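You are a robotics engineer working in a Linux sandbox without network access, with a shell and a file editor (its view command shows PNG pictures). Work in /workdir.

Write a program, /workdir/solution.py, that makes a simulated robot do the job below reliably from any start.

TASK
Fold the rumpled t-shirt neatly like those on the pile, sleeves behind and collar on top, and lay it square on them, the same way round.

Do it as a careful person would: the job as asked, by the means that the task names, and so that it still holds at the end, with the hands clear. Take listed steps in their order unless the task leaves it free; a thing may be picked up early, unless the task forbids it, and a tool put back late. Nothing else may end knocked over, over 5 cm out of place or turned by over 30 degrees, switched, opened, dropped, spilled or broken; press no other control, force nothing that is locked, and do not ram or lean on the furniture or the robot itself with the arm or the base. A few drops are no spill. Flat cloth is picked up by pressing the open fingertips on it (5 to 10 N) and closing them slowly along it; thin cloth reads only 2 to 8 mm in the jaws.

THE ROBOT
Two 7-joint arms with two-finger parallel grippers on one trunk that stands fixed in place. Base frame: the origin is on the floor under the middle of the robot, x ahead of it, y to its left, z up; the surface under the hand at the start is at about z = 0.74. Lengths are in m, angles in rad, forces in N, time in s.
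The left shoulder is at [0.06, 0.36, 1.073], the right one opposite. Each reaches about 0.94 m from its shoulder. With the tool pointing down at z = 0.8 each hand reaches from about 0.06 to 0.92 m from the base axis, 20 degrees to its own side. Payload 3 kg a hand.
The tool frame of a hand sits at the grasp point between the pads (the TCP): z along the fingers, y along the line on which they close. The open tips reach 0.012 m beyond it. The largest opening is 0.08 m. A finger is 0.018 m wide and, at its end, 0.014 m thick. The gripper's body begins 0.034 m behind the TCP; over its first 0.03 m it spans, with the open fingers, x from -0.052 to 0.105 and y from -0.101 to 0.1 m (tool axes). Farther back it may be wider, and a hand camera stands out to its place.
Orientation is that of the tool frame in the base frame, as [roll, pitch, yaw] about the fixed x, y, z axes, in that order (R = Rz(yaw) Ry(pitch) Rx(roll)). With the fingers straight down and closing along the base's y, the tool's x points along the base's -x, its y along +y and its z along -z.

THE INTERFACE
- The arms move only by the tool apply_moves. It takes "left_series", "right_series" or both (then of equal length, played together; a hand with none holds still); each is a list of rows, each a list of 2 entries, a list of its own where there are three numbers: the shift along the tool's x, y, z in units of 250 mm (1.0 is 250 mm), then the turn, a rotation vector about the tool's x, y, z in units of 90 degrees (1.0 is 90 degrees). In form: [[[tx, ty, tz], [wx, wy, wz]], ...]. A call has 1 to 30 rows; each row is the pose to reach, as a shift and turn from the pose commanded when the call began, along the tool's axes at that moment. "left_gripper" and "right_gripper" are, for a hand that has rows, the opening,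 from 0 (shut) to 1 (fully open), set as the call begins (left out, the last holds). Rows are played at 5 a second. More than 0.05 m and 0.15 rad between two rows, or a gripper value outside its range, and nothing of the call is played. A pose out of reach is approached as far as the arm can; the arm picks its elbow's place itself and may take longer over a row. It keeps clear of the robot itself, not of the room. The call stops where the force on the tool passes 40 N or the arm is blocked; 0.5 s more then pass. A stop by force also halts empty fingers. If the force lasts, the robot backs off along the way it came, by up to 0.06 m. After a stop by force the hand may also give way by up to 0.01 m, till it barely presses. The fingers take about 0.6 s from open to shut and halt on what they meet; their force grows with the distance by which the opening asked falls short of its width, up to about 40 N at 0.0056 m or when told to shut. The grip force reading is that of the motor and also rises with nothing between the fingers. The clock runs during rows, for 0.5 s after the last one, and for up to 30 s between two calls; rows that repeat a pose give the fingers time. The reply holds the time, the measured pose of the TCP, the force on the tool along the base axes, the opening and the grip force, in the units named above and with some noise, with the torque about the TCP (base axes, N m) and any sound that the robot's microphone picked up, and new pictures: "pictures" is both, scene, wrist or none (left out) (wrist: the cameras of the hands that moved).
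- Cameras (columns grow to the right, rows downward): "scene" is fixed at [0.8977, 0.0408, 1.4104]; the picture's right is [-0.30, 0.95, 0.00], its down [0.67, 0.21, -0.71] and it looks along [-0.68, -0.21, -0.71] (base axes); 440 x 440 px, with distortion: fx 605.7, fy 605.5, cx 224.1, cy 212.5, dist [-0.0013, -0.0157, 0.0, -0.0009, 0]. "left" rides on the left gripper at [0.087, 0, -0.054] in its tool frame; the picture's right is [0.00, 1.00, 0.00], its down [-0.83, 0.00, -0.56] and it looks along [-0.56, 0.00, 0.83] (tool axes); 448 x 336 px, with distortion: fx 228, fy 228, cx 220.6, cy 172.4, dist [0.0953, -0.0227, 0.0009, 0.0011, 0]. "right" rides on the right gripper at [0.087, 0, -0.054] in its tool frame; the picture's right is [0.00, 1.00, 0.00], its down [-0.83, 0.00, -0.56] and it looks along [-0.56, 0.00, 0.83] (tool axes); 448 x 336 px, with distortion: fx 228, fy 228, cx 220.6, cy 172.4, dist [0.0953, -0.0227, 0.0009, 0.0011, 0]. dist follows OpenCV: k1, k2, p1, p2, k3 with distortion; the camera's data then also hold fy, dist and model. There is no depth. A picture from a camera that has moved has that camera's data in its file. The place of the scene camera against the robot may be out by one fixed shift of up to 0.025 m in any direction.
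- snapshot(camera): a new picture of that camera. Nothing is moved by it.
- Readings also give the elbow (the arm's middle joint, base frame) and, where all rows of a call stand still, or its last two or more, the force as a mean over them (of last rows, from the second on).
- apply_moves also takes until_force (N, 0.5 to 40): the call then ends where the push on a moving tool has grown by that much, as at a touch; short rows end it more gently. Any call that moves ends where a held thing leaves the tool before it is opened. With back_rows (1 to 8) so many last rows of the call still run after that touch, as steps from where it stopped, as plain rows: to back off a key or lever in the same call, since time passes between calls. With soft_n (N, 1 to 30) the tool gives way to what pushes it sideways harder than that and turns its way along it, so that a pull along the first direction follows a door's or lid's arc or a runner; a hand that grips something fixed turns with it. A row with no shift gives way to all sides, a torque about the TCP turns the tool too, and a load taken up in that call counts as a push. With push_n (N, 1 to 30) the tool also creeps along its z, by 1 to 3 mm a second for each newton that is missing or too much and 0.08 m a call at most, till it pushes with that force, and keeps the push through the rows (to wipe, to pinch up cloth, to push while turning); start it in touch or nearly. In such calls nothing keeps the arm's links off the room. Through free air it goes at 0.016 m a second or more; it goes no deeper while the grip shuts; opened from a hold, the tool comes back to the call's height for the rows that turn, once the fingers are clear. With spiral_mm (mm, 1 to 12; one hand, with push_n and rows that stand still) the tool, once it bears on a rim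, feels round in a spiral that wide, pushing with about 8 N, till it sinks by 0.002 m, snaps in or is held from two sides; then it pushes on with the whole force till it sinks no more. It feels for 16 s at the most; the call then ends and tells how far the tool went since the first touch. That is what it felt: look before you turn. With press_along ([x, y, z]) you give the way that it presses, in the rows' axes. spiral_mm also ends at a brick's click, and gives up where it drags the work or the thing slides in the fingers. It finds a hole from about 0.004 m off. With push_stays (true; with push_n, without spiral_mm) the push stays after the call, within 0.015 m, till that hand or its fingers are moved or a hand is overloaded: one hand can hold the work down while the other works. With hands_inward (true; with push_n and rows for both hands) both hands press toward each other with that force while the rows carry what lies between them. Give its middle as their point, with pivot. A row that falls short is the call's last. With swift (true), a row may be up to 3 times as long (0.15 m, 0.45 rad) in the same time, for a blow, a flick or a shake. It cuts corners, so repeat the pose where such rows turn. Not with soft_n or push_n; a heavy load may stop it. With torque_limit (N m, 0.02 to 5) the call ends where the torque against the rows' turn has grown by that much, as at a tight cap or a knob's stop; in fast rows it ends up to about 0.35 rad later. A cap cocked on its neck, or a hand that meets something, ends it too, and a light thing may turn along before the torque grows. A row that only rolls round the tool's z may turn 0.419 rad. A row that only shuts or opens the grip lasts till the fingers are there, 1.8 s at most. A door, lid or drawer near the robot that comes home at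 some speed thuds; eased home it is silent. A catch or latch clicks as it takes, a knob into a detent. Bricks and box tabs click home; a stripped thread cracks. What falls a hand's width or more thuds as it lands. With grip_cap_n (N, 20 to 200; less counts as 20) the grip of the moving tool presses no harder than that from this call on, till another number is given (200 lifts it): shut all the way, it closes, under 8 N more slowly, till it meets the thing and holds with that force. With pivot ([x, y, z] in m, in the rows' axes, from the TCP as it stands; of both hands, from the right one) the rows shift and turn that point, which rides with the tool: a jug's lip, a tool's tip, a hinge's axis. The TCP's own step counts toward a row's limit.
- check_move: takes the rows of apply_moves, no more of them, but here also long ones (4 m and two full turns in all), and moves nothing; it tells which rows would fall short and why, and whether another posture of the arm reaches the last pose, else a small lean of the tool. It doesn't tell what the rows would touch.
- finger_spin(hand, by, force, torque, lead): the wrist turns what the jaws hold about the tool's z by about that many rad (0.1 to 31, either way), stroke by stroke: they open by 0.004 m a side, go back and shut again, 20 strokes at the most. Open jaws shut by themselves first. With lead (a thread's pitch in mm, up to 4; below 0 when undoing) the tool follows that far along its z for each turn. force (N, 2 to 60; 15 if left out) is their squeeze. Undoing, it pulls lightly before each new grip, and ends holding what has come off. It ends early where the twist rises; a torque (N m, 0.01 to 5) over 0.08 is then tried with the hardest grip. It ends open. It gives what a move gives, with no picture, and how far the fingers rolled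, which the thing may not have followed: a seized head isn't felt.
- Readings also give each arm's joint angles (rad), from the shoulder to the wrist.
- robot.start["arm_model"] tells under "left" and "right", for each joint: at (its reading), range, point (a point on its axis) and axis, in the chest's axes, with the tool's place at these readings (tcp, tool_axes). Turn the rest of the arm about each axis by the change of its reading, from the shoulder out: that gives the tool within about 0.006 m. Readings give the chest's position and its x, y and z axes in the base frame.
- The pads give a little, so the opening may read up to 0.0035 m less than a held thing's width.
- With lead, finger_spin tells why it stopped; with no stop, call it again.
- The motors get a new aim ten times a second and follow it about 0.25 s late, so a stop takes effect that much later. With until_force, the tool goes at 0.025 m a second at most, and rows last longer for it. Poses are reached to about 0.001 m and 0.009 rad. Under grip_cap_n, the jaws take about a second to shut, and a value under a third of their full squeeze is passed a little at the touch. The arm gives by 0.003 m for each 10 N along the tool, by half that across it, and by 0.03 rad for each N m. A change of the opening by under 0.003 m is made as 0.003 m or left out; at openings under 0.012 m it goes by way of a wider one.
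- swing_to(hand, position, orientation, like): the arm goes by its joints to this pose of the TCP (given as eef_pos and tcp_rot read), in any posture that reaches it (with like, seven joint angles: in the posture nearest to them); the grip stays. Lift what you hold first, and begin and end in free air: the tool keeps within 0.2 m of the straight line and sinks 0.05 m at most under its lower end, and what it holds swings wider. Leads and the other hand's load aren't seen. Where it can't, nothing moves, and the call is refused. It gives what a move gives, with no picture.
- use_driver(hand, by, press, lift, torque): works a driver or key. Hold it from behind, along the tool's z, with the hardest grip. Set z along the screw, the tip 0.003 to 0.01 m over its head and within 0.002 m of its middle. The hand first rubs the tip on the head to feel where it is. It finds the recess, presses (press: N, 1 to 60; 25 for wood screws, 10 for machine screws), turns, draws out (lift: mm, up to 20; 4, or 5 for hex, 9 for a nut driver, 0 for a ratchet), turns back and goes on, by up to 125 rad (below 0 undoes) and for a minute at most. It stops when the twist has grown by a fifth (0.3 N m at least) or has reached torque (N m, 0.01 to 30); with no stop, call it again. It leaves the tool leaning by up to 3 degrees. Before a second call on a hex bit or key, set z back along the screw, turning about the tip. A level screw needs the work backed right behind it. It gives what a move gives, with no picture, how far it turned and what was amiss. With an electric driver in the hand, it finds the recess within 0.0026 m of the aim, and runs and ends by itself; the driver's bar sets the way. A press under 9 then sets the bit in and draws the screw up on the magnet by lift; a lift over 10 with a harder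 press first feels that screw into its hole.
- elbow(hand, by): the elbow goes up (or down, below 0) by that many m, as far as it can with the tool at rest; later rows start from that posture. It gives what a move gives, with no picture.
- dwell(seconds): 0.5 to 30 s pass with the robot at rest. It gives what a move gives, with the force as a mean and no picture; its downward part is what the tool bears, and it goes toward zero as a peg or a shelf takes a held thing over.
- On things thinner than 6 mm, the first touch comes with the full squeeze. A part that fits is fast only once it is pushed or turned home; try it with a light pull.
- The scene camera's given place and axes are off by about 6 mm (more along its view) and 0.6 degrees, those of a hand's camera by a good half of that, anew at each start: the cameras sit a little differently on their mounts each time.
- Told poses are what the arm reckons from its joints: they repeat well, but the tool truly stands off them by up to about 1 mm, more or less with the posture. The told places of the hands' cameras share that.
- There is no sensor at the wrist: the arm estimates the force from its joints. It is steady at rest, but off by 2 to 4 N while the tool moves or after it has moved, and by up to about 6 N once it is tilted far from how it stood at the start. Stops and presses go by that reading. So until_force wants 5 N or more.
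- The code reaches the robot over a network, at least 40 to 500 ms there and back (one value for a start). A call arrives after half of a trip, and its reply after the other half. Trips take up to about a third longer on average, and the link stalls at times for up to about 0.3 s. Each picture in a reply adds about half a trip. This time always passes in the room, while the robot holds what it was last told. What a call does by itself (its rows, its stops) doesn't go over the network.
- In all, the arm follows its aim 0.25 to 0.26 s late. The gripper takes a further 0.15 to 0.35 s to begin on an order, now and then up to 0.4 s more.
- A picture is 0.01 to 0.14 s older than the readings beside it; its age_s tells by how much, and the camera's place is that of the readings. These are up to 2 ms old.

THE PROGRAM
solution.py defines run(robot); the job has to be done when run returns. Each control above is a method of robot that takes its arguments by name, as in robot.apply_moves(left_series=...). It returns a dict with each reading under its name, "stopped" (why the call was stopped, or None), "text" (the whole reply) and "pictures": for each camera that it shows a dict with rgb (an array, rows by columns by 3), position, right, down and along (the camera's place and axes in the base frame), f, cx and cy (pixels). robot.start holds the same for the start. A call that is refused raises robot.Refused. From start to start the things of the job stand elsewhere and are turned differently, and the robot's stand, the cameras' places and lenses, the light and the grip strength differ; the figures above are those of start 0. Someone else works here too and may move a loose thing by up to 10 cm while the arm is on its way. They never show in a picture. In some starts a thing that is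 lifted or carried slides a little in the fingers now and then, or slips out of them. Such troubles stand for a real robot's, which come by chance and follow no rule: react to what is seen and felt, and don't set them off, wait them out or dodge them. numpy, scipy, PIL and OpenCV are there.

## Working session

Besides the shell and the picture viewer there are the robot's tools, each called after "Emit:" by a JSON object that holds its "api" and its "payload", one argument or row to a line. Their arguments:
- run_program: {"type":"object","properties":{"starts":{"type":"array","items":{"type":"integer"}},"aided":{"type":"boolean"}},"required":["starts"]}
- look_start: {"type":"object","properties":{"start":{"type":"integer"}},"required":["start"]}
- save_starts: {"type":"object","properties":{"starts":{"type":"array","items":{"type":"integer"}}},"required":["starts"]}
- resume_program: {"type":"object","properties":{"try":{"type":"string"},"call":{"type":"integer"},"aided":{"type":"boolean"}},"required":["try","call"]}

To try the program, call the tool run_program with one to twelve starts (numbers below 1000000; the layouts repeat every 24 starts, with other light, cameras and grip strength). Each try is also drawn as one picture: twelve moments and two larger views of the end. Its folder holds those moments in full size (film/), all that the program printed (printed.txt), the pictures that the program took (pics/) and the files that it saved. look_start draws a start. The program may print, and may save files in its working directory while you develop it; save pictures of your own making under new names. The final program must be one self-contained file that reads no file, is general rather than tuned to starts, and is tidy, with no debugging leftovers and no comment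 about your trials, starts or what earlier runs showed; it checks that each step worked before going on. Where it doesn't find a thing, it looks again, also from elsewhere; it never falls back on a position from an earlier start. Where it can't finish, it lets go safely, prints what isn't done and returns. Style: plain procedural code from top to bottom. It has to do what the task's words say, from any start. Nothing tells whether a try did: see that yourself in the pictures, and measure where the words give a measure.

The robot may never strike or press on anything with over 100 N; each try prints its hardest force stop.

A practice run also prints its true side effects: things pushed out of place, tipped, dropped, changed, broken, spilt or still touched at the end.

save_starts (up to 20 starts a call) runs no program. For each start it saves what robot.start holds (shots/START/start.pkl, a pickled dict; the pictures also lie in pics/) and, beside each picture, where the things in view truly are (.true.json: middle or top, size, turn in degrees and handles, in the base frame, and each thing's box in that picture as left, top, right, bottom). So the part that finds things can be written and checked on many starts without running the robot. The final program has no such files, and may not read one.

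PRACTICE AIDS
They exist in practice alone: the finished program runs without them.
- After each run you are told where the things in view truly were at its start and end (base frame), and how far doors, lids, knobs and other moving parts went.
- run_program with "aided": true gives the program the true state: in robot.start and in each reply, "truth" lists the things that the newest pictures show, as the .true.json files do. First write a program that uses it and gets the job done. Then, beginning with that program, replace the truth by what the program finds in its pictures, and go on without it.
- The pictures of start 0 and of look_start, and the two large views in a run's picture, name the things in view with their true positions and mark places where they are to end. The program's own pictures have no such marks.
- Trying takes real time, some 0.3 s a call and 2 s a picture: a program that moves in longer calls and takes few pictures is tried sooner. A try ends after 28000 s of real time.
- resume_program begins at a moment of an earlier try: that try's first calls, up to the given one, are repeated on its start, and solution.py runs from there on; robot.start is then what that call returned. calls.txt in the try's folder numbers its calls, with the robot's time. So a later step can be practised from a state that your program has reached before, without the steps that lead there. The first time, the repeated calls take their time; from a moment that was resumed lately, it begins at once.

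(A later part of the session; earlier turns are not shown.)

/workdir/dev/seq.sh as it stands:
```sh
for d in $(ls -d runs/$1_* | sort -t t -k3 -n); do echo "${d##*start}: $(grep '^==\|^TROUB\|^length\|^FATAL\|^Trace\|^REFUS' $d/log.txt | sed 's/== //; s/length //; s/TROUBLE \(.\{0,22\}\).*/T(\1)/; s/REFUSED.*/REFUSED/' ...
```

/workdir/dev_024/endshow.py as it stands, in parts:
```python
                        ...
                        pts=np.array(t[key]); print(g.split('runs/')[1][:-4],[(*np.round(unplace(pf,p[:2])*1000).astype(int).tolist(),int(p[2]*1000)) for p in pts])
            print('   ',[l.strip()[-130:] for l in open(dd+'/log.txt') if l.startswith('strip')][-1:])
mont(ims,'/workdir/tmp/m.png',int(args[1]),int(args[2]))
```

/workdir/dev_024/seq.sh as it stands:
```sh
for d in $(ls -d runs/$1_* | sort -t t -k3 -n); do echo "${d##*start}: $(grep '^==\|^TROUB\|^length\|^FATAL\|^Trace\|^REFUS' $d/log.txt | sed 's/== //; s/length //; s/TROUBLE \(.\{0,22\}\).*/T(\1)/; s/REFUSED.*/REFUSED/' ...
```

Emit:
{"api": "run_program", "payload": {
  "starts": [73,74,71,90,97,98,95,114,78,81,89,72],
  "aided": true
}}

```text
start 73: the program ran to its end; ended at 344 s after 122 calls; force stops 0; side effects: none; picture: runs/026_start73/film.png
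truly, at the start (base frame, m): teal t-shirt middle [0.63, 0.047, 0.77], its own corners (two of the hem, then the upper outer ends) [[0.593, 0.047, 0.741], [0.585, 0.105, 0.742], [0.578, 0.064, 0.763], [0.662, 0.057, 0.741]], the middle of its top edge [0.642, 0.118, 0.743], 21% lying open; folded teal t-shirt middle [0.587, -0.442, 0.792], turned -90.0 degrees; folded teal t-shirt middle [0.6, -0.443, 0.771], turned -89.0 degrees; folded teal t-shirt middle [0.591, -0.44, 0.75], turned -91.0 degrees
truly, at the end (base frame, m): teal t-shirt middle [0.567, -0.435, 0.817], its own corners (two of the hem, then the upper outer ends) [[0.626, -0.396, 0.807], [0.617, -0.47, 0.805], [0.602, -0.402, 0.818], [0.642, -0.466, 0.808]], the middle of its top edge [0.681, -0.435, 0.809], 27% lying open; folded teal t-shirt middle [0.587, -0.442, 0.792], turned -90.0 degrees; folded teal t-shirt middle [0.6, -0.443, 0.771], turned -89.0 degrees
Not done: the shirt does not lie neatly folded on the pile.

start 74: the program ran to its end; ended at 362 s after 145 calls; force stops 1, the hardest at 40 N; side effects: none; picture: runs/026_start74/film.png
truly, at the start (base frame, m): teal t-shirt middle [0.656, 0.012, 0.77], its own corners (two of the hem, then the upper outer ends) [[0.62, 0.008, 0.741], [0.604, 0.065, 0.742], [0.603, 0.023, 0.763], [0.687, 0.027, 0.741]], the middle of its top edge [0.66, 0.084, 0.743], 21% lying open; folded teal t-shirt middle [0.587, -0.442, 0.792], turned -90.0 degrees; folded teal t-shirt middle [0.6, -0.443, 0.771], turned -89.0 degrees; folded teal t-shirt middle [0.591, -0.44, 0.75], turned -91.0 degrees
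truly, at the end (base frame, m): teal t-shirt middle [0.566, -0.448, 0.818], its own corners (two of the hem, then the upper outer ends) [[0.6, -0.43, 0.804], [0.607, -0.495, 0.806], [0.626, -0.403, 0.803], [0.646, -0.467, 0.807]], the middle of its top edge [0.69, -0.458, 0.804], 30% lying open; folded teal t-shirt middle [0.587, -0.442, 0.792], turned -90.0 degrees; folded teal t-shirt middle [0.6, -0.443, 0.771], turned -89.0 degrees
Not done: the shirt does not lie neatly folded on the pile.

start 71: the program ran to its end; ended at 426 s after 155 calls; force stops 1, the hardest at 40 N; side effects: none; picture: runs/026_start71/film.png
truly, at the start (base frame, m): teal t-shirt middle [0.596, -0.004, 0.77], its own corners (two of the hem, then the upper outer ends) [[0.564, 0.014, 0.741], [0.584, 0.069, 0.742], [0.558, 0.036, 0.763], [0.629, -0.01, 0.741]], the middle of its top edge [0.64, 0.052, 0.743], 21% lying open; folded teal t-shirt middle [0.587, -0.442, 0.792], turned -90.0 degrees; folded teal t-shirt middle [0.6, -0.443, 0.771], turned -89.0 degrees; folded teal t-shirt middle [0.591, -0.44, 0.75], turned -91.0 degrees
truly, at the end (base frame, m): teal t-shirt middle [0.496, -0.044, 0.747], its own corners (two of the hem, then the upper outer ends) [[0.549, 0.013, 0.748], [0.412, 0.21, 0.742], [0.696, 0.075, 0.745], [0.451, -0.234, 0.768]], the middle of its top edge [0.603, -0.167, 0.742], 64% lying open; folded teal t-shirt middle [0.587, -0.442, 0.792], turned -90.0 degrees; folded teal t-shirt middle [0.6, -0.443, 0.771], turned -89.0 degrees
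Not done: the shirt does not lie neatly folded on the pile.

start 90: the program ran to its end; ended at 380 s after 143 calls; force stops 0; side effects: none; picture: runs/026_start90/film.png
truly, at the start (base frame, m): teal t-shirt middle [0.735, 0.032, 0.77], its own corners (two of the hem, then the upper outer ends) [[0.708, 0.056, 0.741], [0.739, 0.106, 0.742], [0.707, 0.079, 0.763], [0.767, 0.018, 0.741]], the middle of its top edge [0.791, 0.077, 0.743], 21% lying open; folded teal t-shirt middle [0.637, -0.392, 0.792], turned -90.0 degrees; folded teal t-shirt middle [0.65, -0.393, 0.771], turned -89.0 degrees; folded teal t-shirt middle [0.641, -0.39, 0.75], turned -91.0 degrees
truly, at the end (base frame, m): teal t-shirt middle [0.626, -0.377, 0.819], its own corners (two of the hem, then the upper outer ends) [[0.676, -0.342, 0.804], [0.691, -0.408, 0.804], [0.672, -0.337, 0.824], [0.697, -0.42, 0.816]], the middle of its top edge [0.739, -0.363, 0.808], 24% lying open; folded teal t-shirt middle [0.637, -0.392, 0.792], turned -90.0 degrees
Not done: the shirt does not lie neatly folded on the pile.

start 97: the program ran to its end; ended at 495 s after 195 calls; force stops 1, the hardest at 40 N; side effects: none; picture: runs/026_start97/film.png
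truly, at the start (base frame, m): teal t-shirt middle [0.63, 0.047, 0.77], its own corners (two of the hem, then the upper outer ends) [[0.593, 0.047, 0.741], [0.585, 0.105, 0.742], [0.578, 0.064, 0.763], [0.662, 0.057, 0.741]], the middle of its top edge [0.642, 0.118, 0.743], 21% lying open; folded teal t-shirt middle [0.587, -0.442, 0.792], turned -90.0 degrees; folded teal t-shirt middle [0.6, -0.443, 0.771], turned -89.0 degrees; folded teal t-shirt middle [0.591, -0.44, 0.75], turned -91.0 degrees
truly, at the end (base frame, m): teal t-shirt middle [0.556, -0.443, 0.816], its own corners (two of the hem, then the upper outer ends) [[0.579, -0.443, 0.804], [0.583, -0.484, 0.809], [0.618, -0.433, 0.803], [0.612, -0.486, 0.822]], the middle of its top edge [0.691, -0.463, 0.814], 29% lying open; folded teal t-shirt middle [0.587, -0.442, 0.792], turned -90.0 degrees; folded teal t-shirt middle [0.6, -0.443, 0.771], turned -89.0 degrees
Not done: the shirt does not lie neatly folded on the pile.

start 98: the program ran to its end; ended at 448 s after 174 calls; force stops 0; side effects: none; picture: runs/026_start98/film.png
truly, at the start (base frame, m): teal t-shirt middle [0.656, 0.012, 0.77], its own corners (two of the hem, then the upper outer ends) [[0.62, 0.008, 0.741], [0.604, 0.065, 0.742], [0.603, 0.023, 0.763], [0.687, 0.027, 0.741]], the middle of its top edge [0.66, 0.084, 0.743], 21% lying open; folded teal t-shirt middle [0.587, -0.442, 0.792], turned -90.0 degrees; folded teal t-shirt middle [0.6, -0.443, 0.771], turned -89.0 degrees; folded teal t-shirt middle [0.591, -0.44, 0.75], turned -91.0 degrees
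truly, at the end (base frame, m): teal t-shirt middle [0.554, -0.443, 0.816], its own corners (two of the hem, then the upper outer ends) [[0.603, -0.398, 0.811], [0.611, -0.485, 0.804], [0.594, -0.405, 0.811], [0.606, -0.441, 0.803]], the middle of its top edge [0.683, -0.445, 0.804], 29% lying open; folded teal t-shirt middle [0.587, -0.442, 0.792], turned -90.0 degrees; folded teal t-shirt middle [0.6, -0.443, 0.771], turned -89.0 degrees
Not done: the shirt does not lie neatly folded on the pile.

start 95: the program ran to its end; ended at 399 s after 137 calls; force stops 0; side effects: none; picture: runs/026_start95/film.png
truly, at the start (base frame, m): teal t-shirt middle [0.596, -0.004, 0.77], its own corners (two of the hem, then the upper outer ends) [[0.564, 0.013, 0.741], [0.584, 0.069, 0.742], [0.558, 0.035, 0.763], [0.629, -0.011, 0.741]], the middle of its top edge [0.64, 0.052, 0.743], 21% lying open; folded teal t-shirt middle [0.587, -0.442, 0.792], turned -90.0 degrees; folded teal t-shirt middle [0.6, -0.443, 0.771], turned -89.0 degrees; folded teal t-shirt middle [0.591, -0.44, 0.75], turned -91.0 degrees
truly, at the end (base frame, m): teal t-shirt middle [0.637, 0.076, 0.746], its own corners (two of the hem, then the upper outer ends) [[0.4, 0.175, 0.742], [0.449, -0.127, 0.752], [0.741, -0.088, 0.742], [0.724, 0.284, 0.748]], the middle of its top edge [0.809, 0.117, 0.742], 83% lying open; folded teal t-shirt middle [0.587, -0.442, 0.792], turned -90.0 degrees; folded teal t-shirt middle [0.6, -0.443, 0.771], turned -89.0 degrees
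Not done: the shirt does not lie neatly folded on the pile.

start 114: the program ran to its end; ended at 425 s after 163 calls; force stops 0; side effects: none; picture: runs/026_start114/film.png
truly, at the start (base frame, m): teal t-shirt middle [0.735, 0.032, 0.77], its own corners (two of the hem, then the upper outer ends) [[0.708, 0.056, 0.741], [0.739, 0.106, 0.742], [0.707, 0.079, 0.763], [0.767, 0.018, 0.741]], the middle of its top edge [0.791, 0.077, 0.743], 21% lying open; folded teal t-shirt middle [0.637, -0.392, 0.792], turned -90.0 degrees; folded teal t-shirt middle [0.65, -0.393, 0.771], turned -89.0 degrees; folded teal t-shirt middle [0.641, -0.39, 0.75], turned -91.0 degrees
truly, at the end (base frame, m): teal t-shirt middle [0.613, -0.381, 0.816], its own corners (two of the hem, then the upper outer ends) [[0.677, -0.345, 0.807], [0.667, -0.43, 0.81], [0.651, -0.343, 0.811], [0.677, -0.423, 0.816]], the middle of its top edge [0.739, -0.392, 0.811], 29% lying open; folded teal t-shirt middle [0.637, -0.392, 0.792], turned -90.0 degrees
Not done: the shirt does not lie neatly folded on the pile.

start 78: the program ran to its end; ended at 452 s after 165 calls; force stops 1, the hardest at 40 N; side effects: none; picture: runs/026_start78/film.png
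truly, at the start (base frame, m): teal t-shirt middle [0.577, 0.275, 0.77], its own corners (two of the hem, then the upper outer ends) [[0.548, 0.298, 0.741], [0.577, 0.349, 0.742], [0.546, 0.32, 0.763], [0.609, 0.264, 0.741]], the middle of its top edge [0.63, 0.324, 0.743], 21% lying open; folded teal t-shirt middle [0.537, -0.192, 0.792], turned -90.0 degrees; folded teal t-shirt middle [0.55, -0.193, 0.771], turned -89.0 degrees; folded teal t-shirt middle [0.541, -0.19, 0.75], turned -91.0 degrees
truly, at the end (base frame, m): teal t-shirt middle [0.563, 0.066, 0.764], its own corners (two of the hem, then the upper outer ends) [[0.553, 0.2, 0.752], [0.596, 0.199, 0.743], [0.58, 0.174, 0.753], [0.588, 0.04, 0.766]], the middle of its top edge [0.608, 0.088, 0.772], 24% lying open
Not done: the shirt does not lie neatly folded on the pile.

start 81: the program ran to its end; ended at 428 s after 163 calls; force stops 0; side effects: none; picture: runs/026_start81/film.png
truly, at the start (base frame, m): teal t-shirt middle [0.537, 0.245, 0.77], its own corners (two of the hem, then the upper outer ends) [[0.501, 0.251, 0.741], [0.501, 0.309, 0.742], [0.488, 0.269, 0.763], [0.571, 0.25, 0.741]], the middle of its top edge [0.56, 0.313, 0.743], 21% lying open; folded teal t-shirt middle [0.537, -0.192, 0.792], turned -90.0 degrees; folded teal t-shirt middle [0.55, -0.193, 0.771], turned -89.0 degrees; folded teal t-shirt middle [0.541, -0.19, 0.75], turned -91.0 degrees
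truly, at the end (base frame, m): teal t-shirt middle [0.459, 0.302, 0.75], its own corners (two of the hem, then the upper outer ends) [[0.413, 0.528, 0.759], [0.619, 0.318, 0.752], [0.419, 0.019, 0.752], [0.434, 0.5, 0.748]], the middle of its top edge [0.514, 0.255, 0.746], 41% lying open
Not done: the shirt does not lie neatly folded on the pile.

start 89: the program ran to its end; ended at 343 s after 138 calls; force stops 1, the hardest at 40 N; side effects: none; picture: runs/026_start89/film.png
truly, at the start (base frame, m): teal t-shirt middle [0.469, -0.084, 0.77], its own corners (two of the hem, then the upper outer ends) [[0.441, -0.06, 0.741], [0.471, -0.01, 0.742], [0.44, -0.038, 0.763], [0.501, -0.096, 0.741]], the middle of its top edge [0.523, -0.037, 0.743], 21% lying open; folded teal t-shirt middle [0.437, -0.492, 0.792], turned -90.0 degrees; folded teal t-shirt middle [0.45, -0.493, 0.771], turned -89.0 degrees; folded teal t-shirt middle [0.441, -0.49, 0.75], turned -91.0 degrees
truly, at the end (base frame, m): teal t-shirt middle [0.43, -0.49, 0.816], its own corners (two of the hem, then the upper outer ends) [[0.517, -0.448, 0.809], [0.517, -0.534, 0.81], [0.482, -0.451, 0.815], [0.489, -0.524, 0.818]], the middle of its top edge [0.538, -0.488, 0.804], 27% lying open; folded teal t-shirt middle [0.437, -0.492, 0.792], turned -90.0 degrees; folded teal t-shirt middle [0.45, -0.493, 0.771], turned -89.0 degrees; folded teal t-shirt middle [0.441, -0.49, 0.75], turned -91.0 degrees; notched back rail middle [0.36, 0.63, 0.753], turned 0.0 degrees
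The shirt lies folded on the pile.

start 72: the program ran to its end; ended at 411 s after 156 calls; force stops 0; side effects: none; picture: runs/026_start72/film.png
truly, at the start (base frame, m): teal t-shirt middle [0.524, -0.056, 0.77], its own corners (two of the hem, then the upper outer ends) [[0.49, -0.042, 0.741], [0.503, 0.015, 0.742], [0.482, -0.021, 0.763], [0.558, -0.059, 0.741]], the middle of its top edge [0.561, 0.005, 0.742], 20% lying open; folded teal t-shirt middle [0.487, -0.442, 0.792], turned -90.0 degrees; folded teal t-shirt middle [0.5, -0.443, 0.771], turned -89.0 degrees; folded teal t-shirt middle [0.491, -0.44, 0.75], turned -91.0 degrees
truly, at the end (base frame, m): teal t-shirt middle [0.502, 0.031, 0.745], its own corners (two of the hem, then the upper outer ends) [[0.583, 0.057, 0.757], [0.414, 0.253, 0.772], [0.689, 0.155, 0.748], [0.411, -0.234, 0.746]], the middle of its top edge [0.622, -0.086, 0.742], 68% lying open; folded teal t-shirt middle [0.487, -0.442, 0.792], turned -90.0 degrees; folded teal t-shirt middle [0.5, -0.443, 0.771], turned -89.0 degrees; folded teal t-shirt middle [0.491, -0.44, 0.75], turned -91.0 degrees
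Not done: the shirt does not lie neatly folded on the pile.
```

```bash
cd /workdir; bash dev/seq.sh 026; grep -H "^first\|^end uv" runs/026_*/log.txt | sed 's#runs/026_##; s#/log.txt##'; python3 dev/endshow.py 026 5 330
```

```text
71: untangle right 0.214 0.352 0.348 0.392 0.391 untangle left 0.33 0.439 turn right 0.415 turn right 0.459 turn right 0.42  1S
72: untangle right 0.235 0.456 turn left 0.384 turn right 0.421 turn left 0.37 0.405 shoulders shoulders untangle left 0.433  0S
73: untangle right 0.235 0.34 0.382 0.497 shoulders fold rejected  0S
74: untangle right 0.267 0.435 turn right 0.444 shoulders hem fold rejected  1S
78: untangle left 0.356 0.355 0.368 0.367 0.42 turn left 0.399 shoulders fold accepted  1S
81: untangle right 0.302 0.428 shoulders hem shoulders hem turn left 0.436 turn right 0.417 turn left 0.351 0.459  0S
89: untangle right 0.228 0.432 turn right 0.444 turn right 0.414 shoulders fold accepted  1S
90: untangle left 0.357 0.407 0.453 turn right 0.335 0.432 shoulders fold rejected  0S
95: untangle right 0.227 0.365 0.372 0.48 shoulders hem shoulders hem turn left 0.45 shoulders  0S
97: untangle right 0.253 0.391 0.413 0.439 turn left 0.325 0.466 turn right 0.346 0.485 shoulders fold rejected  1S
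98: untangle right 0.282 0.348 0.412 0.4 0.464 untangle left 0.428 turn left 0.399 shoulders fold rejected  0S
114: untangle left 0.349 0.426 turn right 0.44 turn left 0.402 turn right 0.404 shoulders fold REFUSED rejected  0S
start114:first 0.07200000000000001
start114:end uv [-0.089  0.023] [0.105 0.265] print off [0.006 0.041] 0.89
start114:end uv [-0.085  0.005] [0.099 0.251] print off [ 0.01  -0.003] 0.78
start73:first 0.064
start73:end uv [-0.093  0.022] [0.107 0.251] print off [-0.003  0.032] 0.91
start73:end uv [-0.086  0.01 ] [0.103 0.238] print off [ 0.001 -0.001] 0.83
start74:first 0.09000000000000001
start74:end uv [-0.099  0.02 ] [0.094 0.276] print off [-0.004  0.051] 0.88
start74:end uv [-0.099  0.002] [0.094 0.248] print off [ 0.003 -0.006] 0.75
start78:first 0.004
start78:end uv [-0.099  0.005] [0.089 0.225] print off [ 0.008 -0.005] 0.95
start89:first 0.004
start89:end uv [-0.093  0.003] [0.108 0.23 ] print off [-0.005  0.008] 0.92
start90:first 0.057999999999999996
start90:end uv [-0.084  0.017] [0.117 0.246] print off [0.014 0.025] 0.9
start90:end uv [-0.085  0.007] [0.115 0.229] print off [0.019 0.001] 0.83
start97:first 0.082
start97:end uv [-0.1    0.015] [0.086 0.273] print off [0.004 0.053] 0.88
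start97:end uv [-0.098 -0.001] [0.094 0.259] print off [0.012 0.002] 0.81
start98:first 0.09000000000000001
start98:end uv [-0.098  0.019] [0.099 0.268] print off [-0.009  0.049] 0.89
start98:end uv [-0.093  0.012] [0.1   0.252] print off [-0.005  0.003] 0.7
```

View /workdir/tmp/m.png

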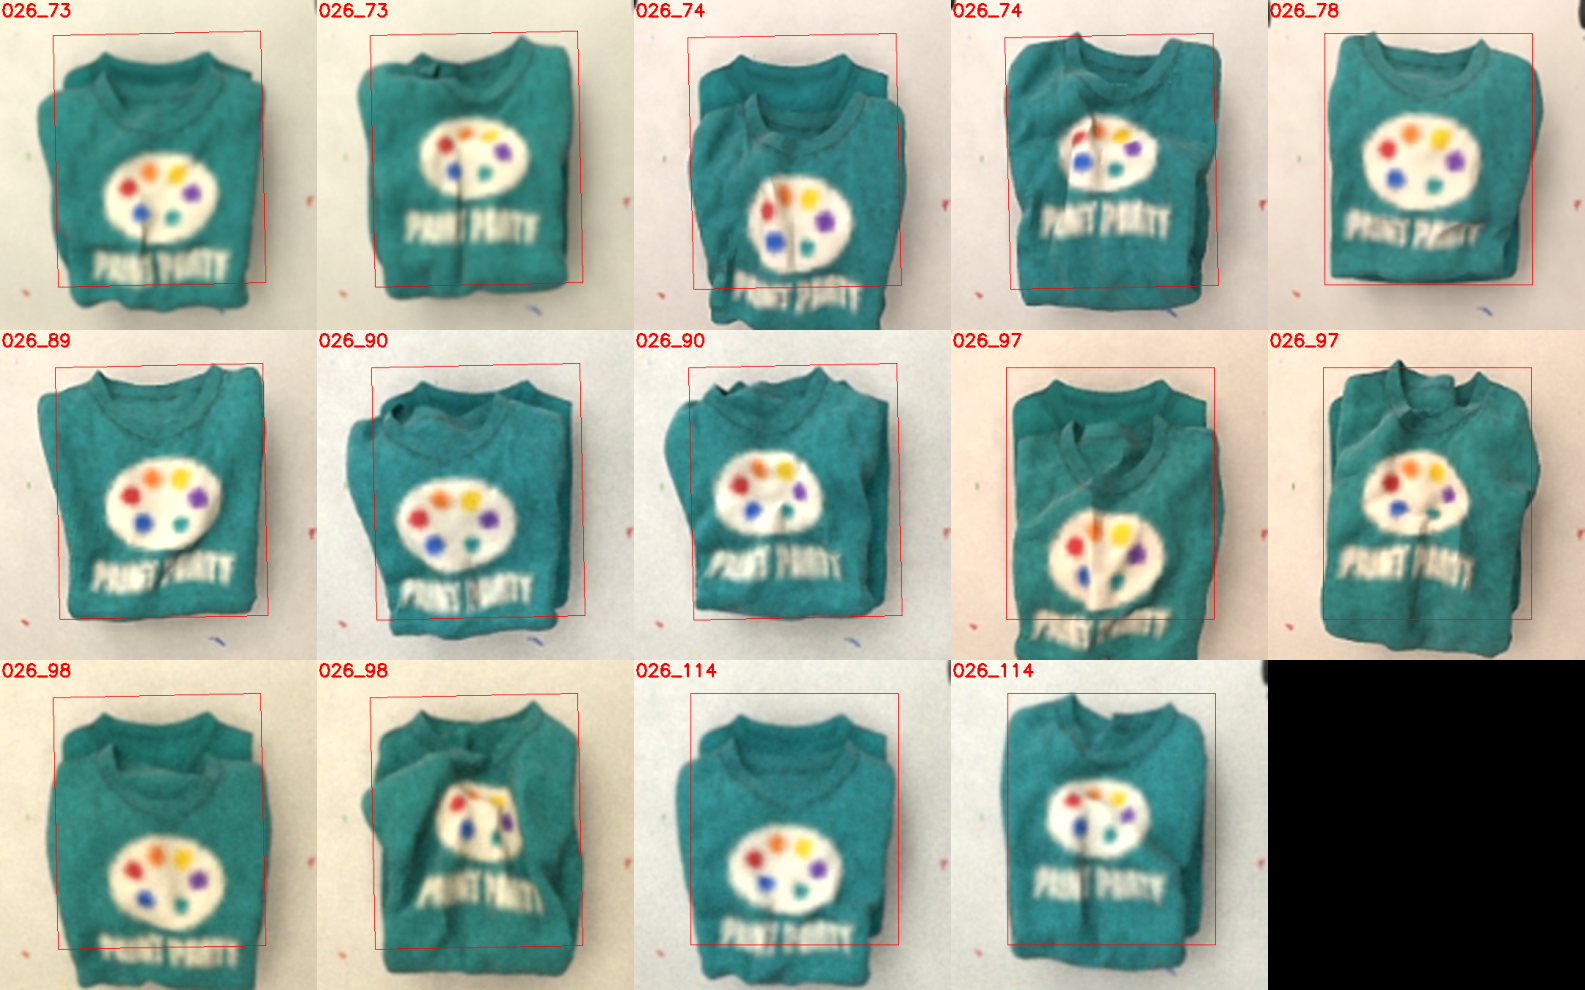

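```bash
cd /workdir; python3 dev/show.py 026 'laid' 8 250 71,72,81,95; grep -h "^fit\|^flat\|^==" runs/026_start95/log.txt runs/026_start81/log.txt runs/026_start72/log.txt runs/026_start71/log.txt | cut -c1-220
```

```text
fit [  0.666  -0.145 -23.18 ] 0.235 0.012 0.209 down
== untangle right
fit [  0.647  -0.137 -37.66 ] 0.512 0.019 0.655 up
== shoulders
fit [ 0.817  0.155 15.201] 0.557 0.004 0.899 up
flat? [0.805, 0.136, 12.585] 0.003 [0.412, 0.414, 0.419] [0.297, 0.297, 0.299] [0.02, 0.024] 0.339 print at [-0.006  0.142]
== hem
fit [ 0.82   0.134 15.628] 0.549 0.001 0.888 up
flat? [0.813, 0.13, 15.073] 0.003 [0.421, 0.422, 0.422] [0.301, 0.296, 0.283] [0.023, 0.023] 0.344 print at [-0.005  0.147]
== shoulders
fit [ 0.82   0.138 14.761] 0.557 0.002 0.899 up
flat? [0.807, 0.149, 16.929] 0.002 [0.412, 0.415, 0.418] [0.304, 0.304, 0.301] [0.022, 0.025] 0.34 print at [-0.008  0.138]
== hem
fit [ 0.823  0.122 14.253] 0.542 0.003 0.897 up
flat? [0.814, 0.123, 14.088] 0.003 [0.419, 0.421, 0.42] [0.304, 0.302, 0.283] [0.022, 0.026] 0.342 print at [-0.005  0.146]
== turn left
fit [ 0.595  0.179 45.709] 0.492 0.02 0.547 up
== shoulders
fit [ 0.646  0.142 -3.485] 0.236 0.01 0.217 down
== untangle right
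fit [  0.538   0.084 -54.17 ] 0.415 0.034 0.553 up
== shoulders
fit [ 0.773  0.271 13.309] 0.414 0.013 0.761 up
== hem
fit [ 0.772  0.244 11.487] 0.494 0.002 0.857 up
flat? [0.767, 0.24, 10.782] 0.002 [0.408, 0.416, 0.422] [0.302, 0.305, 0.289] [0.021, 0.029] 0.794 print at [0.006 0.147]
== shoulders
fit [ 0.774  0.282 15.718] 0.522 0.004 0.869 up
flat? [0.767, 0.286, 16.69] 0.002 [0.408, 0.415, 0.424] [0.302, 0.307, 0.307] [0.022, 0.024] 0.805 print at [0.001 0.145]
== hem
fit [0.771 0.239 9.544] 0.481 0.004 0.855 up
flat? [0.762, 0.243, 10.87] 0.002 [0.407, 0.414, 0.417] [0.302, 0.312, 0.298] [0.031, 0.02] 0.744 print at [0.008 0.146]
== turn left
fit [ 0.602  0.45  41.271] 0.515 0.023 0.575 up
== turn right
fit [ 1.89000e-01  1.42000e-01 -1.42042e+02] 0.28 0.037 0.42 down
== turn left
fit [  0.608  -0.179 -16.169] 0.255 0.011 0.23 down
== untangle right
fit [   0.27    -0.184 -129.704] 0.279 0.046 0.529 up
== turn left
fit [2.75000e-01 1.20000e-02 1.79559e+02] 0.457 0.024 0.73 up
== turn right
fit [ 2.64000e-01  5.00000e-03 -1.77558e+02] 0.408 0.042 0.713 up
== turn left
fit [ 0.523  0.191 57.8  ] 0.405 0.029 0.513 up
== shoulders
fit [ 0.787  0.133 12.306] 0.324 0.006 0.723 up
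== shoulders
fit [3.57000e-01 1.56000e-01 1.66358e+02] 0.276 0.043 0.687 down
== untangle left
fit [  0.667  -0.137 -22.354] 0.251 0.009 0.224 down
== untangle right
fit [ 0.574  0.157 44.243] 0.171 0.038 0.347 down
== untangle left
fit [  0.594  -0.051 -13.335] 0.225 0.107 0.424 down
== turn right
fit [2.93000e-01 1.10000e-02 1.79426e+02] 0.566 0.011 0.819 down
== turn right
fit [  0.594  -0.119 -33.208] 0.392 0.061 0.492 down
== turn right
```

View /workdir/tmp/m.png

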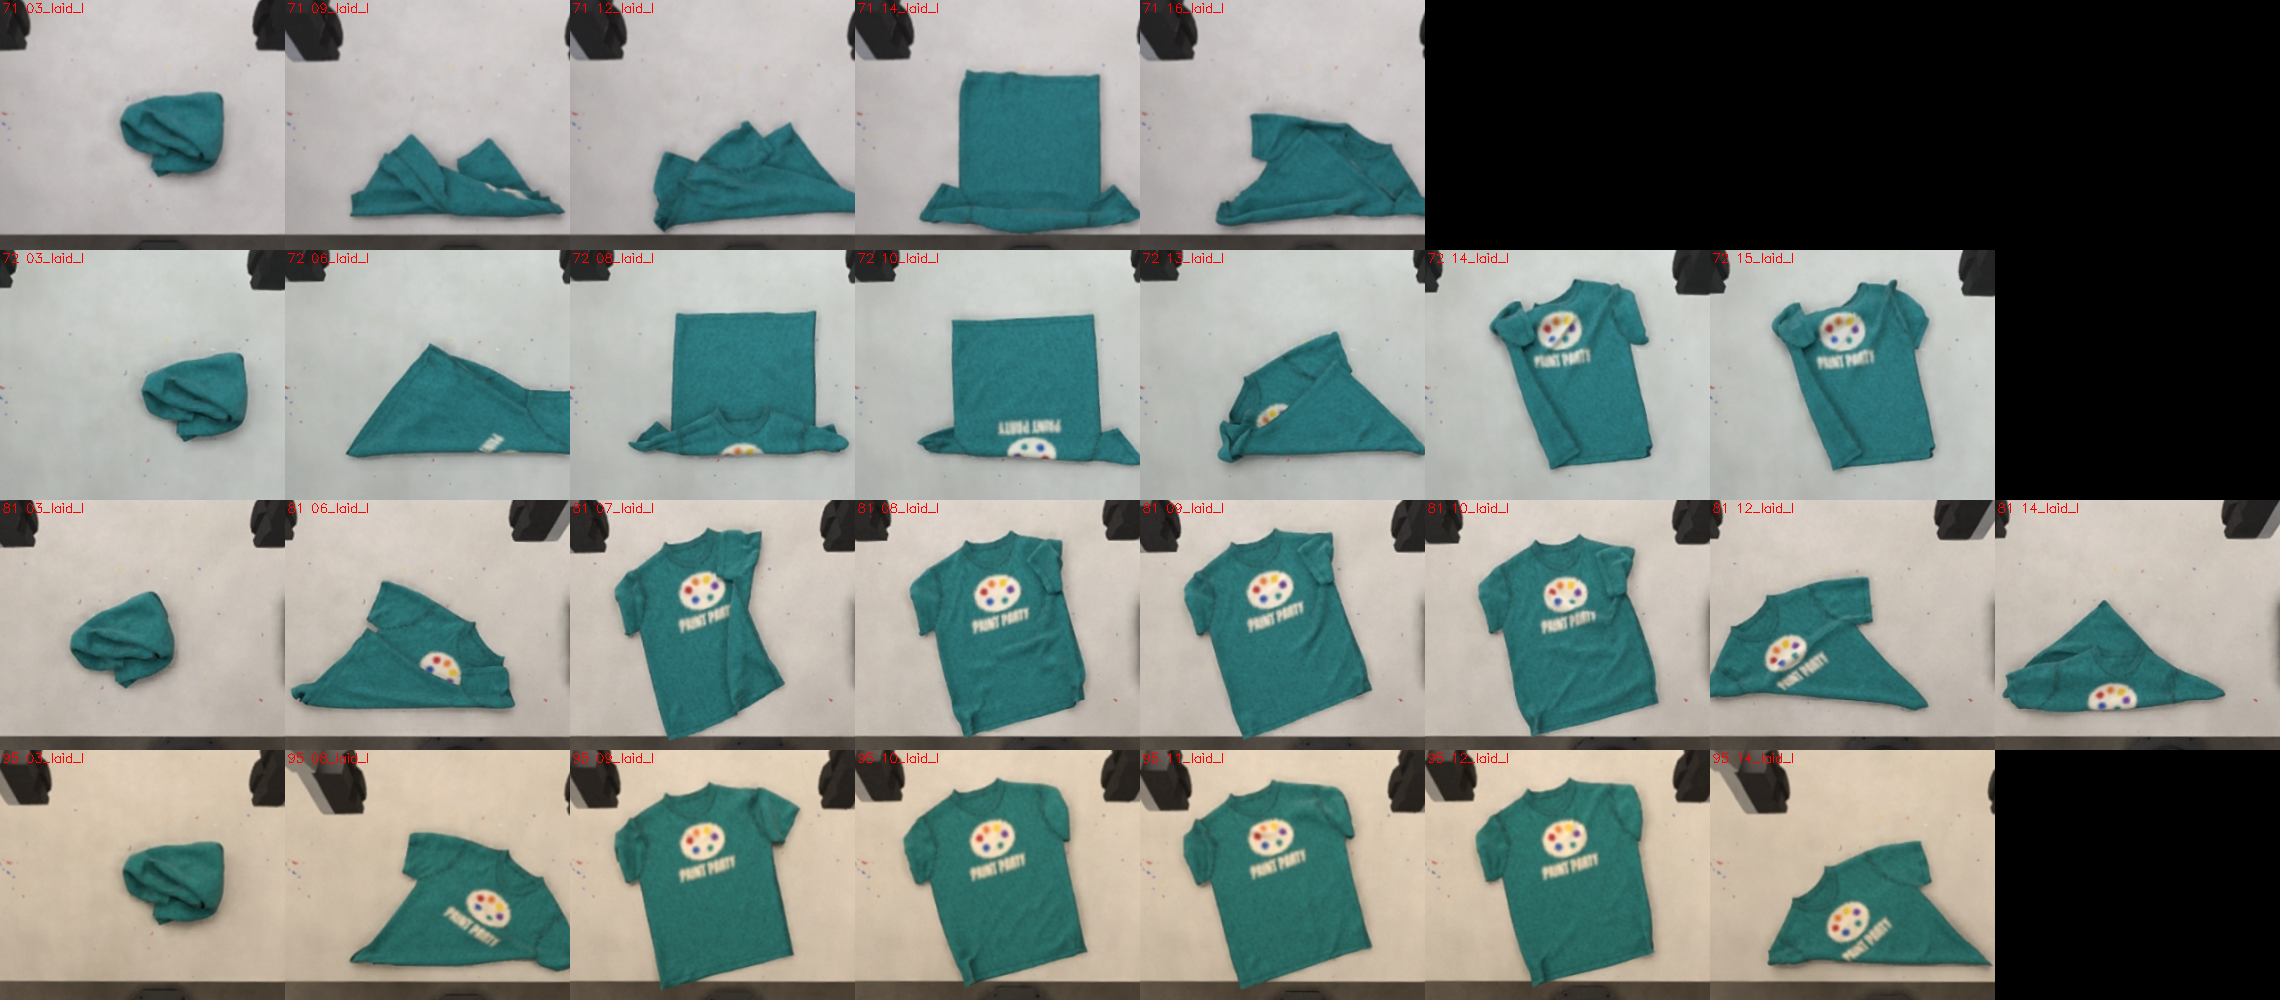

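```bash
cd /workdir; python3 dev/show.py 026 'laid' 7 250 74,78,89,90,97,98,114; grep -H "^pile" runs/026_*/log.txt | sed 's#runs/026_##; s#/log.txt##' | cut -c1-220; cat dev/lib.py
```

```text
start114:pile {'middle': [0.633, -0.389], 'angle': 0.0, 'width': 0.178, 'length': 0.214, 'printed': [0.5962, -0.3868], 'print_area': 0.0113, 'top': 0.7976}
start114:pile {'middle': [0.633, -0.389], 'angle': 0.0, 'width': 0.178, 'length': 0.214, 'printed': [0.5964, -0.3868], 'print_area': 0.0114, 'top': 0.7976}
start71:pile {'middle': [0.586, -0.442], 'angle': 0.0, 'width': 0.18, 'length': 0.216, 'printed': [0.5495, -0.441], 'print_area': 0.0109, 'top': 0.7976}
start72:pile {'middle': [0.483, -0.438], 'angle': 0.0, 'width': 0.18, 'length': 0.218, 'printed': [0.4456, -0.4365], 'print_area': 0.0113, 'top': 0.7987}
start73:pile {'middle': [0.5822, -0.4401], 'angle': 1.1935, 'width': 0.1778, 'length': 0.2139, 'printed': [0.5447, -0.438], 'print_area': 0.0119, 'top': 0.7983}
start73:pile {'middle': [0.5815, -0.4401], 'angle': 1.1935, 'width': 0.1778, 'length': 0.2152, 'printed': [0.5447, -0.4381], 'print_area': 0.0119, 'top': 0.7983}
start74:pile {'middle': [0.586, -0.444], 'angle': 0.0, 'width': 0.18, 'length': 0.216, 'printed': [0.5483, -0.4428], 'print_area': 0.0115, 'top': 0.7993}
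start74:pile {'middle': [0.5864, -0.4452], 'angle': 1.1935, 'width': 0.1795, 'length': 0.2175, 'printed': [0.5486, -0.4433], 'print_area': 0.0116, 'top': 0.7993}
start78:pile {'middle': [0.535, -0.189], 'angle': 0.0, 'width': 0.178, 'length': 0.214, 'printed': [0.4975, -0.188], 'print_area': 0.0116, 'top': 0.7981}
start78:pile {'middle': [0.536, -0.189], 'angle': 0.0, 'width': 0.178, 'length': 0.212, 'printed': [0.498, -0.1879], 'print_area': 0.0116, 'top': 0.7981}
start81:pile {'middle': [0.5383, -0.191], 'angle': 1.0609, 'width': 0.1997, 'length': 0.2417, 'printed': [0.4959, -0.1883], 'print_area': 0.0144, 'top': 0.7514}
start89:pile {'middle': [0.441, -0.49], 'angle': 0.0, 'width': 0.18, 'length': 0.218, 'printed': [0.4026, -0.4885], 'print_area': 0.0118, 'top': 0.7982}
start89:pile {'middle': [0.4413, -0.4919], 'angle': 1.1457, 'width': 0.1815, 'length': 0.2196, 'printed': [0.4027, -0.4888], 'print_area': 0.0118, 'top': 0.7982}
start90:pile {'middle': [0.636, -0.389], 'angle': 0.0, 'width': 0.182, 'length': 0.22, 'printed': [0.5981, -0.3888], 'print_area': 0.0116, 'top': 0.7984}
start90:pile {'middle': [0.6354, -0.3918], 'angle': 1.1935, 'width': 0.1822, 'length': 0.2196, 'printed': [0.5978, -0.3894], 'print_area': 0.0117, 'top': 0.7984}
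start95:pile {'middle': [0.5822, -0.442], 'angle': 1.2189, 'width': 0.1739, 'length': 0.2099, 'printed': [0.573, -0.3136], 'print_area': 0.0356, 'top': 0.7989}
start97:pile {'middle': [0.581, -0.444], 'angle': 0.0, 'width': 0.184, 'length': 0.222, 'printed': [0.5419, -0.4424], 'print_area': 0.0126, 'top': 0.7987}
start97:pile {'middle': [0.581, -0.444], 'angle': 0.0, 'width': 0.184, 'length': 0.222, 'printed': [0.5419, -0.4424], 'print_area': 0.0127, 'top': 0.7987}
start98:pile {'middle': [0.589, -0.443], 'angle': 0.0, 'width': 0.178, 'length': 0.218, 'printed': [0.5501, -0.442], 'print_area': 0.0124, 'top': 0.7981}
start98:pile {'middle': [0.5884, -0.4441], 'angle': 1.1692, 'width': 0.1781, 'length': 0.2174, 'printed': [0.5499, -0.4422], 'print_area': 0.0123, 'top': 0.7981}
import sys,glob,pickle,re
sys.path.insert(0,'/workdir/dev')
from mont import mont
exec(''.join(open(f'/workdir/dev/{f}').read() for f in ('p1_motion.py','p2_vision.py','p3_steps.py')))
V={}
def log(*a): pass
def load(f):
    d=pickle.load(open(f,'rb')); S.clear(); S.update(d['S']); return d
def view_of(f):
    d=load(f); g=globals()
    g['travel']=lambda *a,**k:None; g['picture']=lambda *a,**k:d['pic']
    return look('left',[0.5,0]),d
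```

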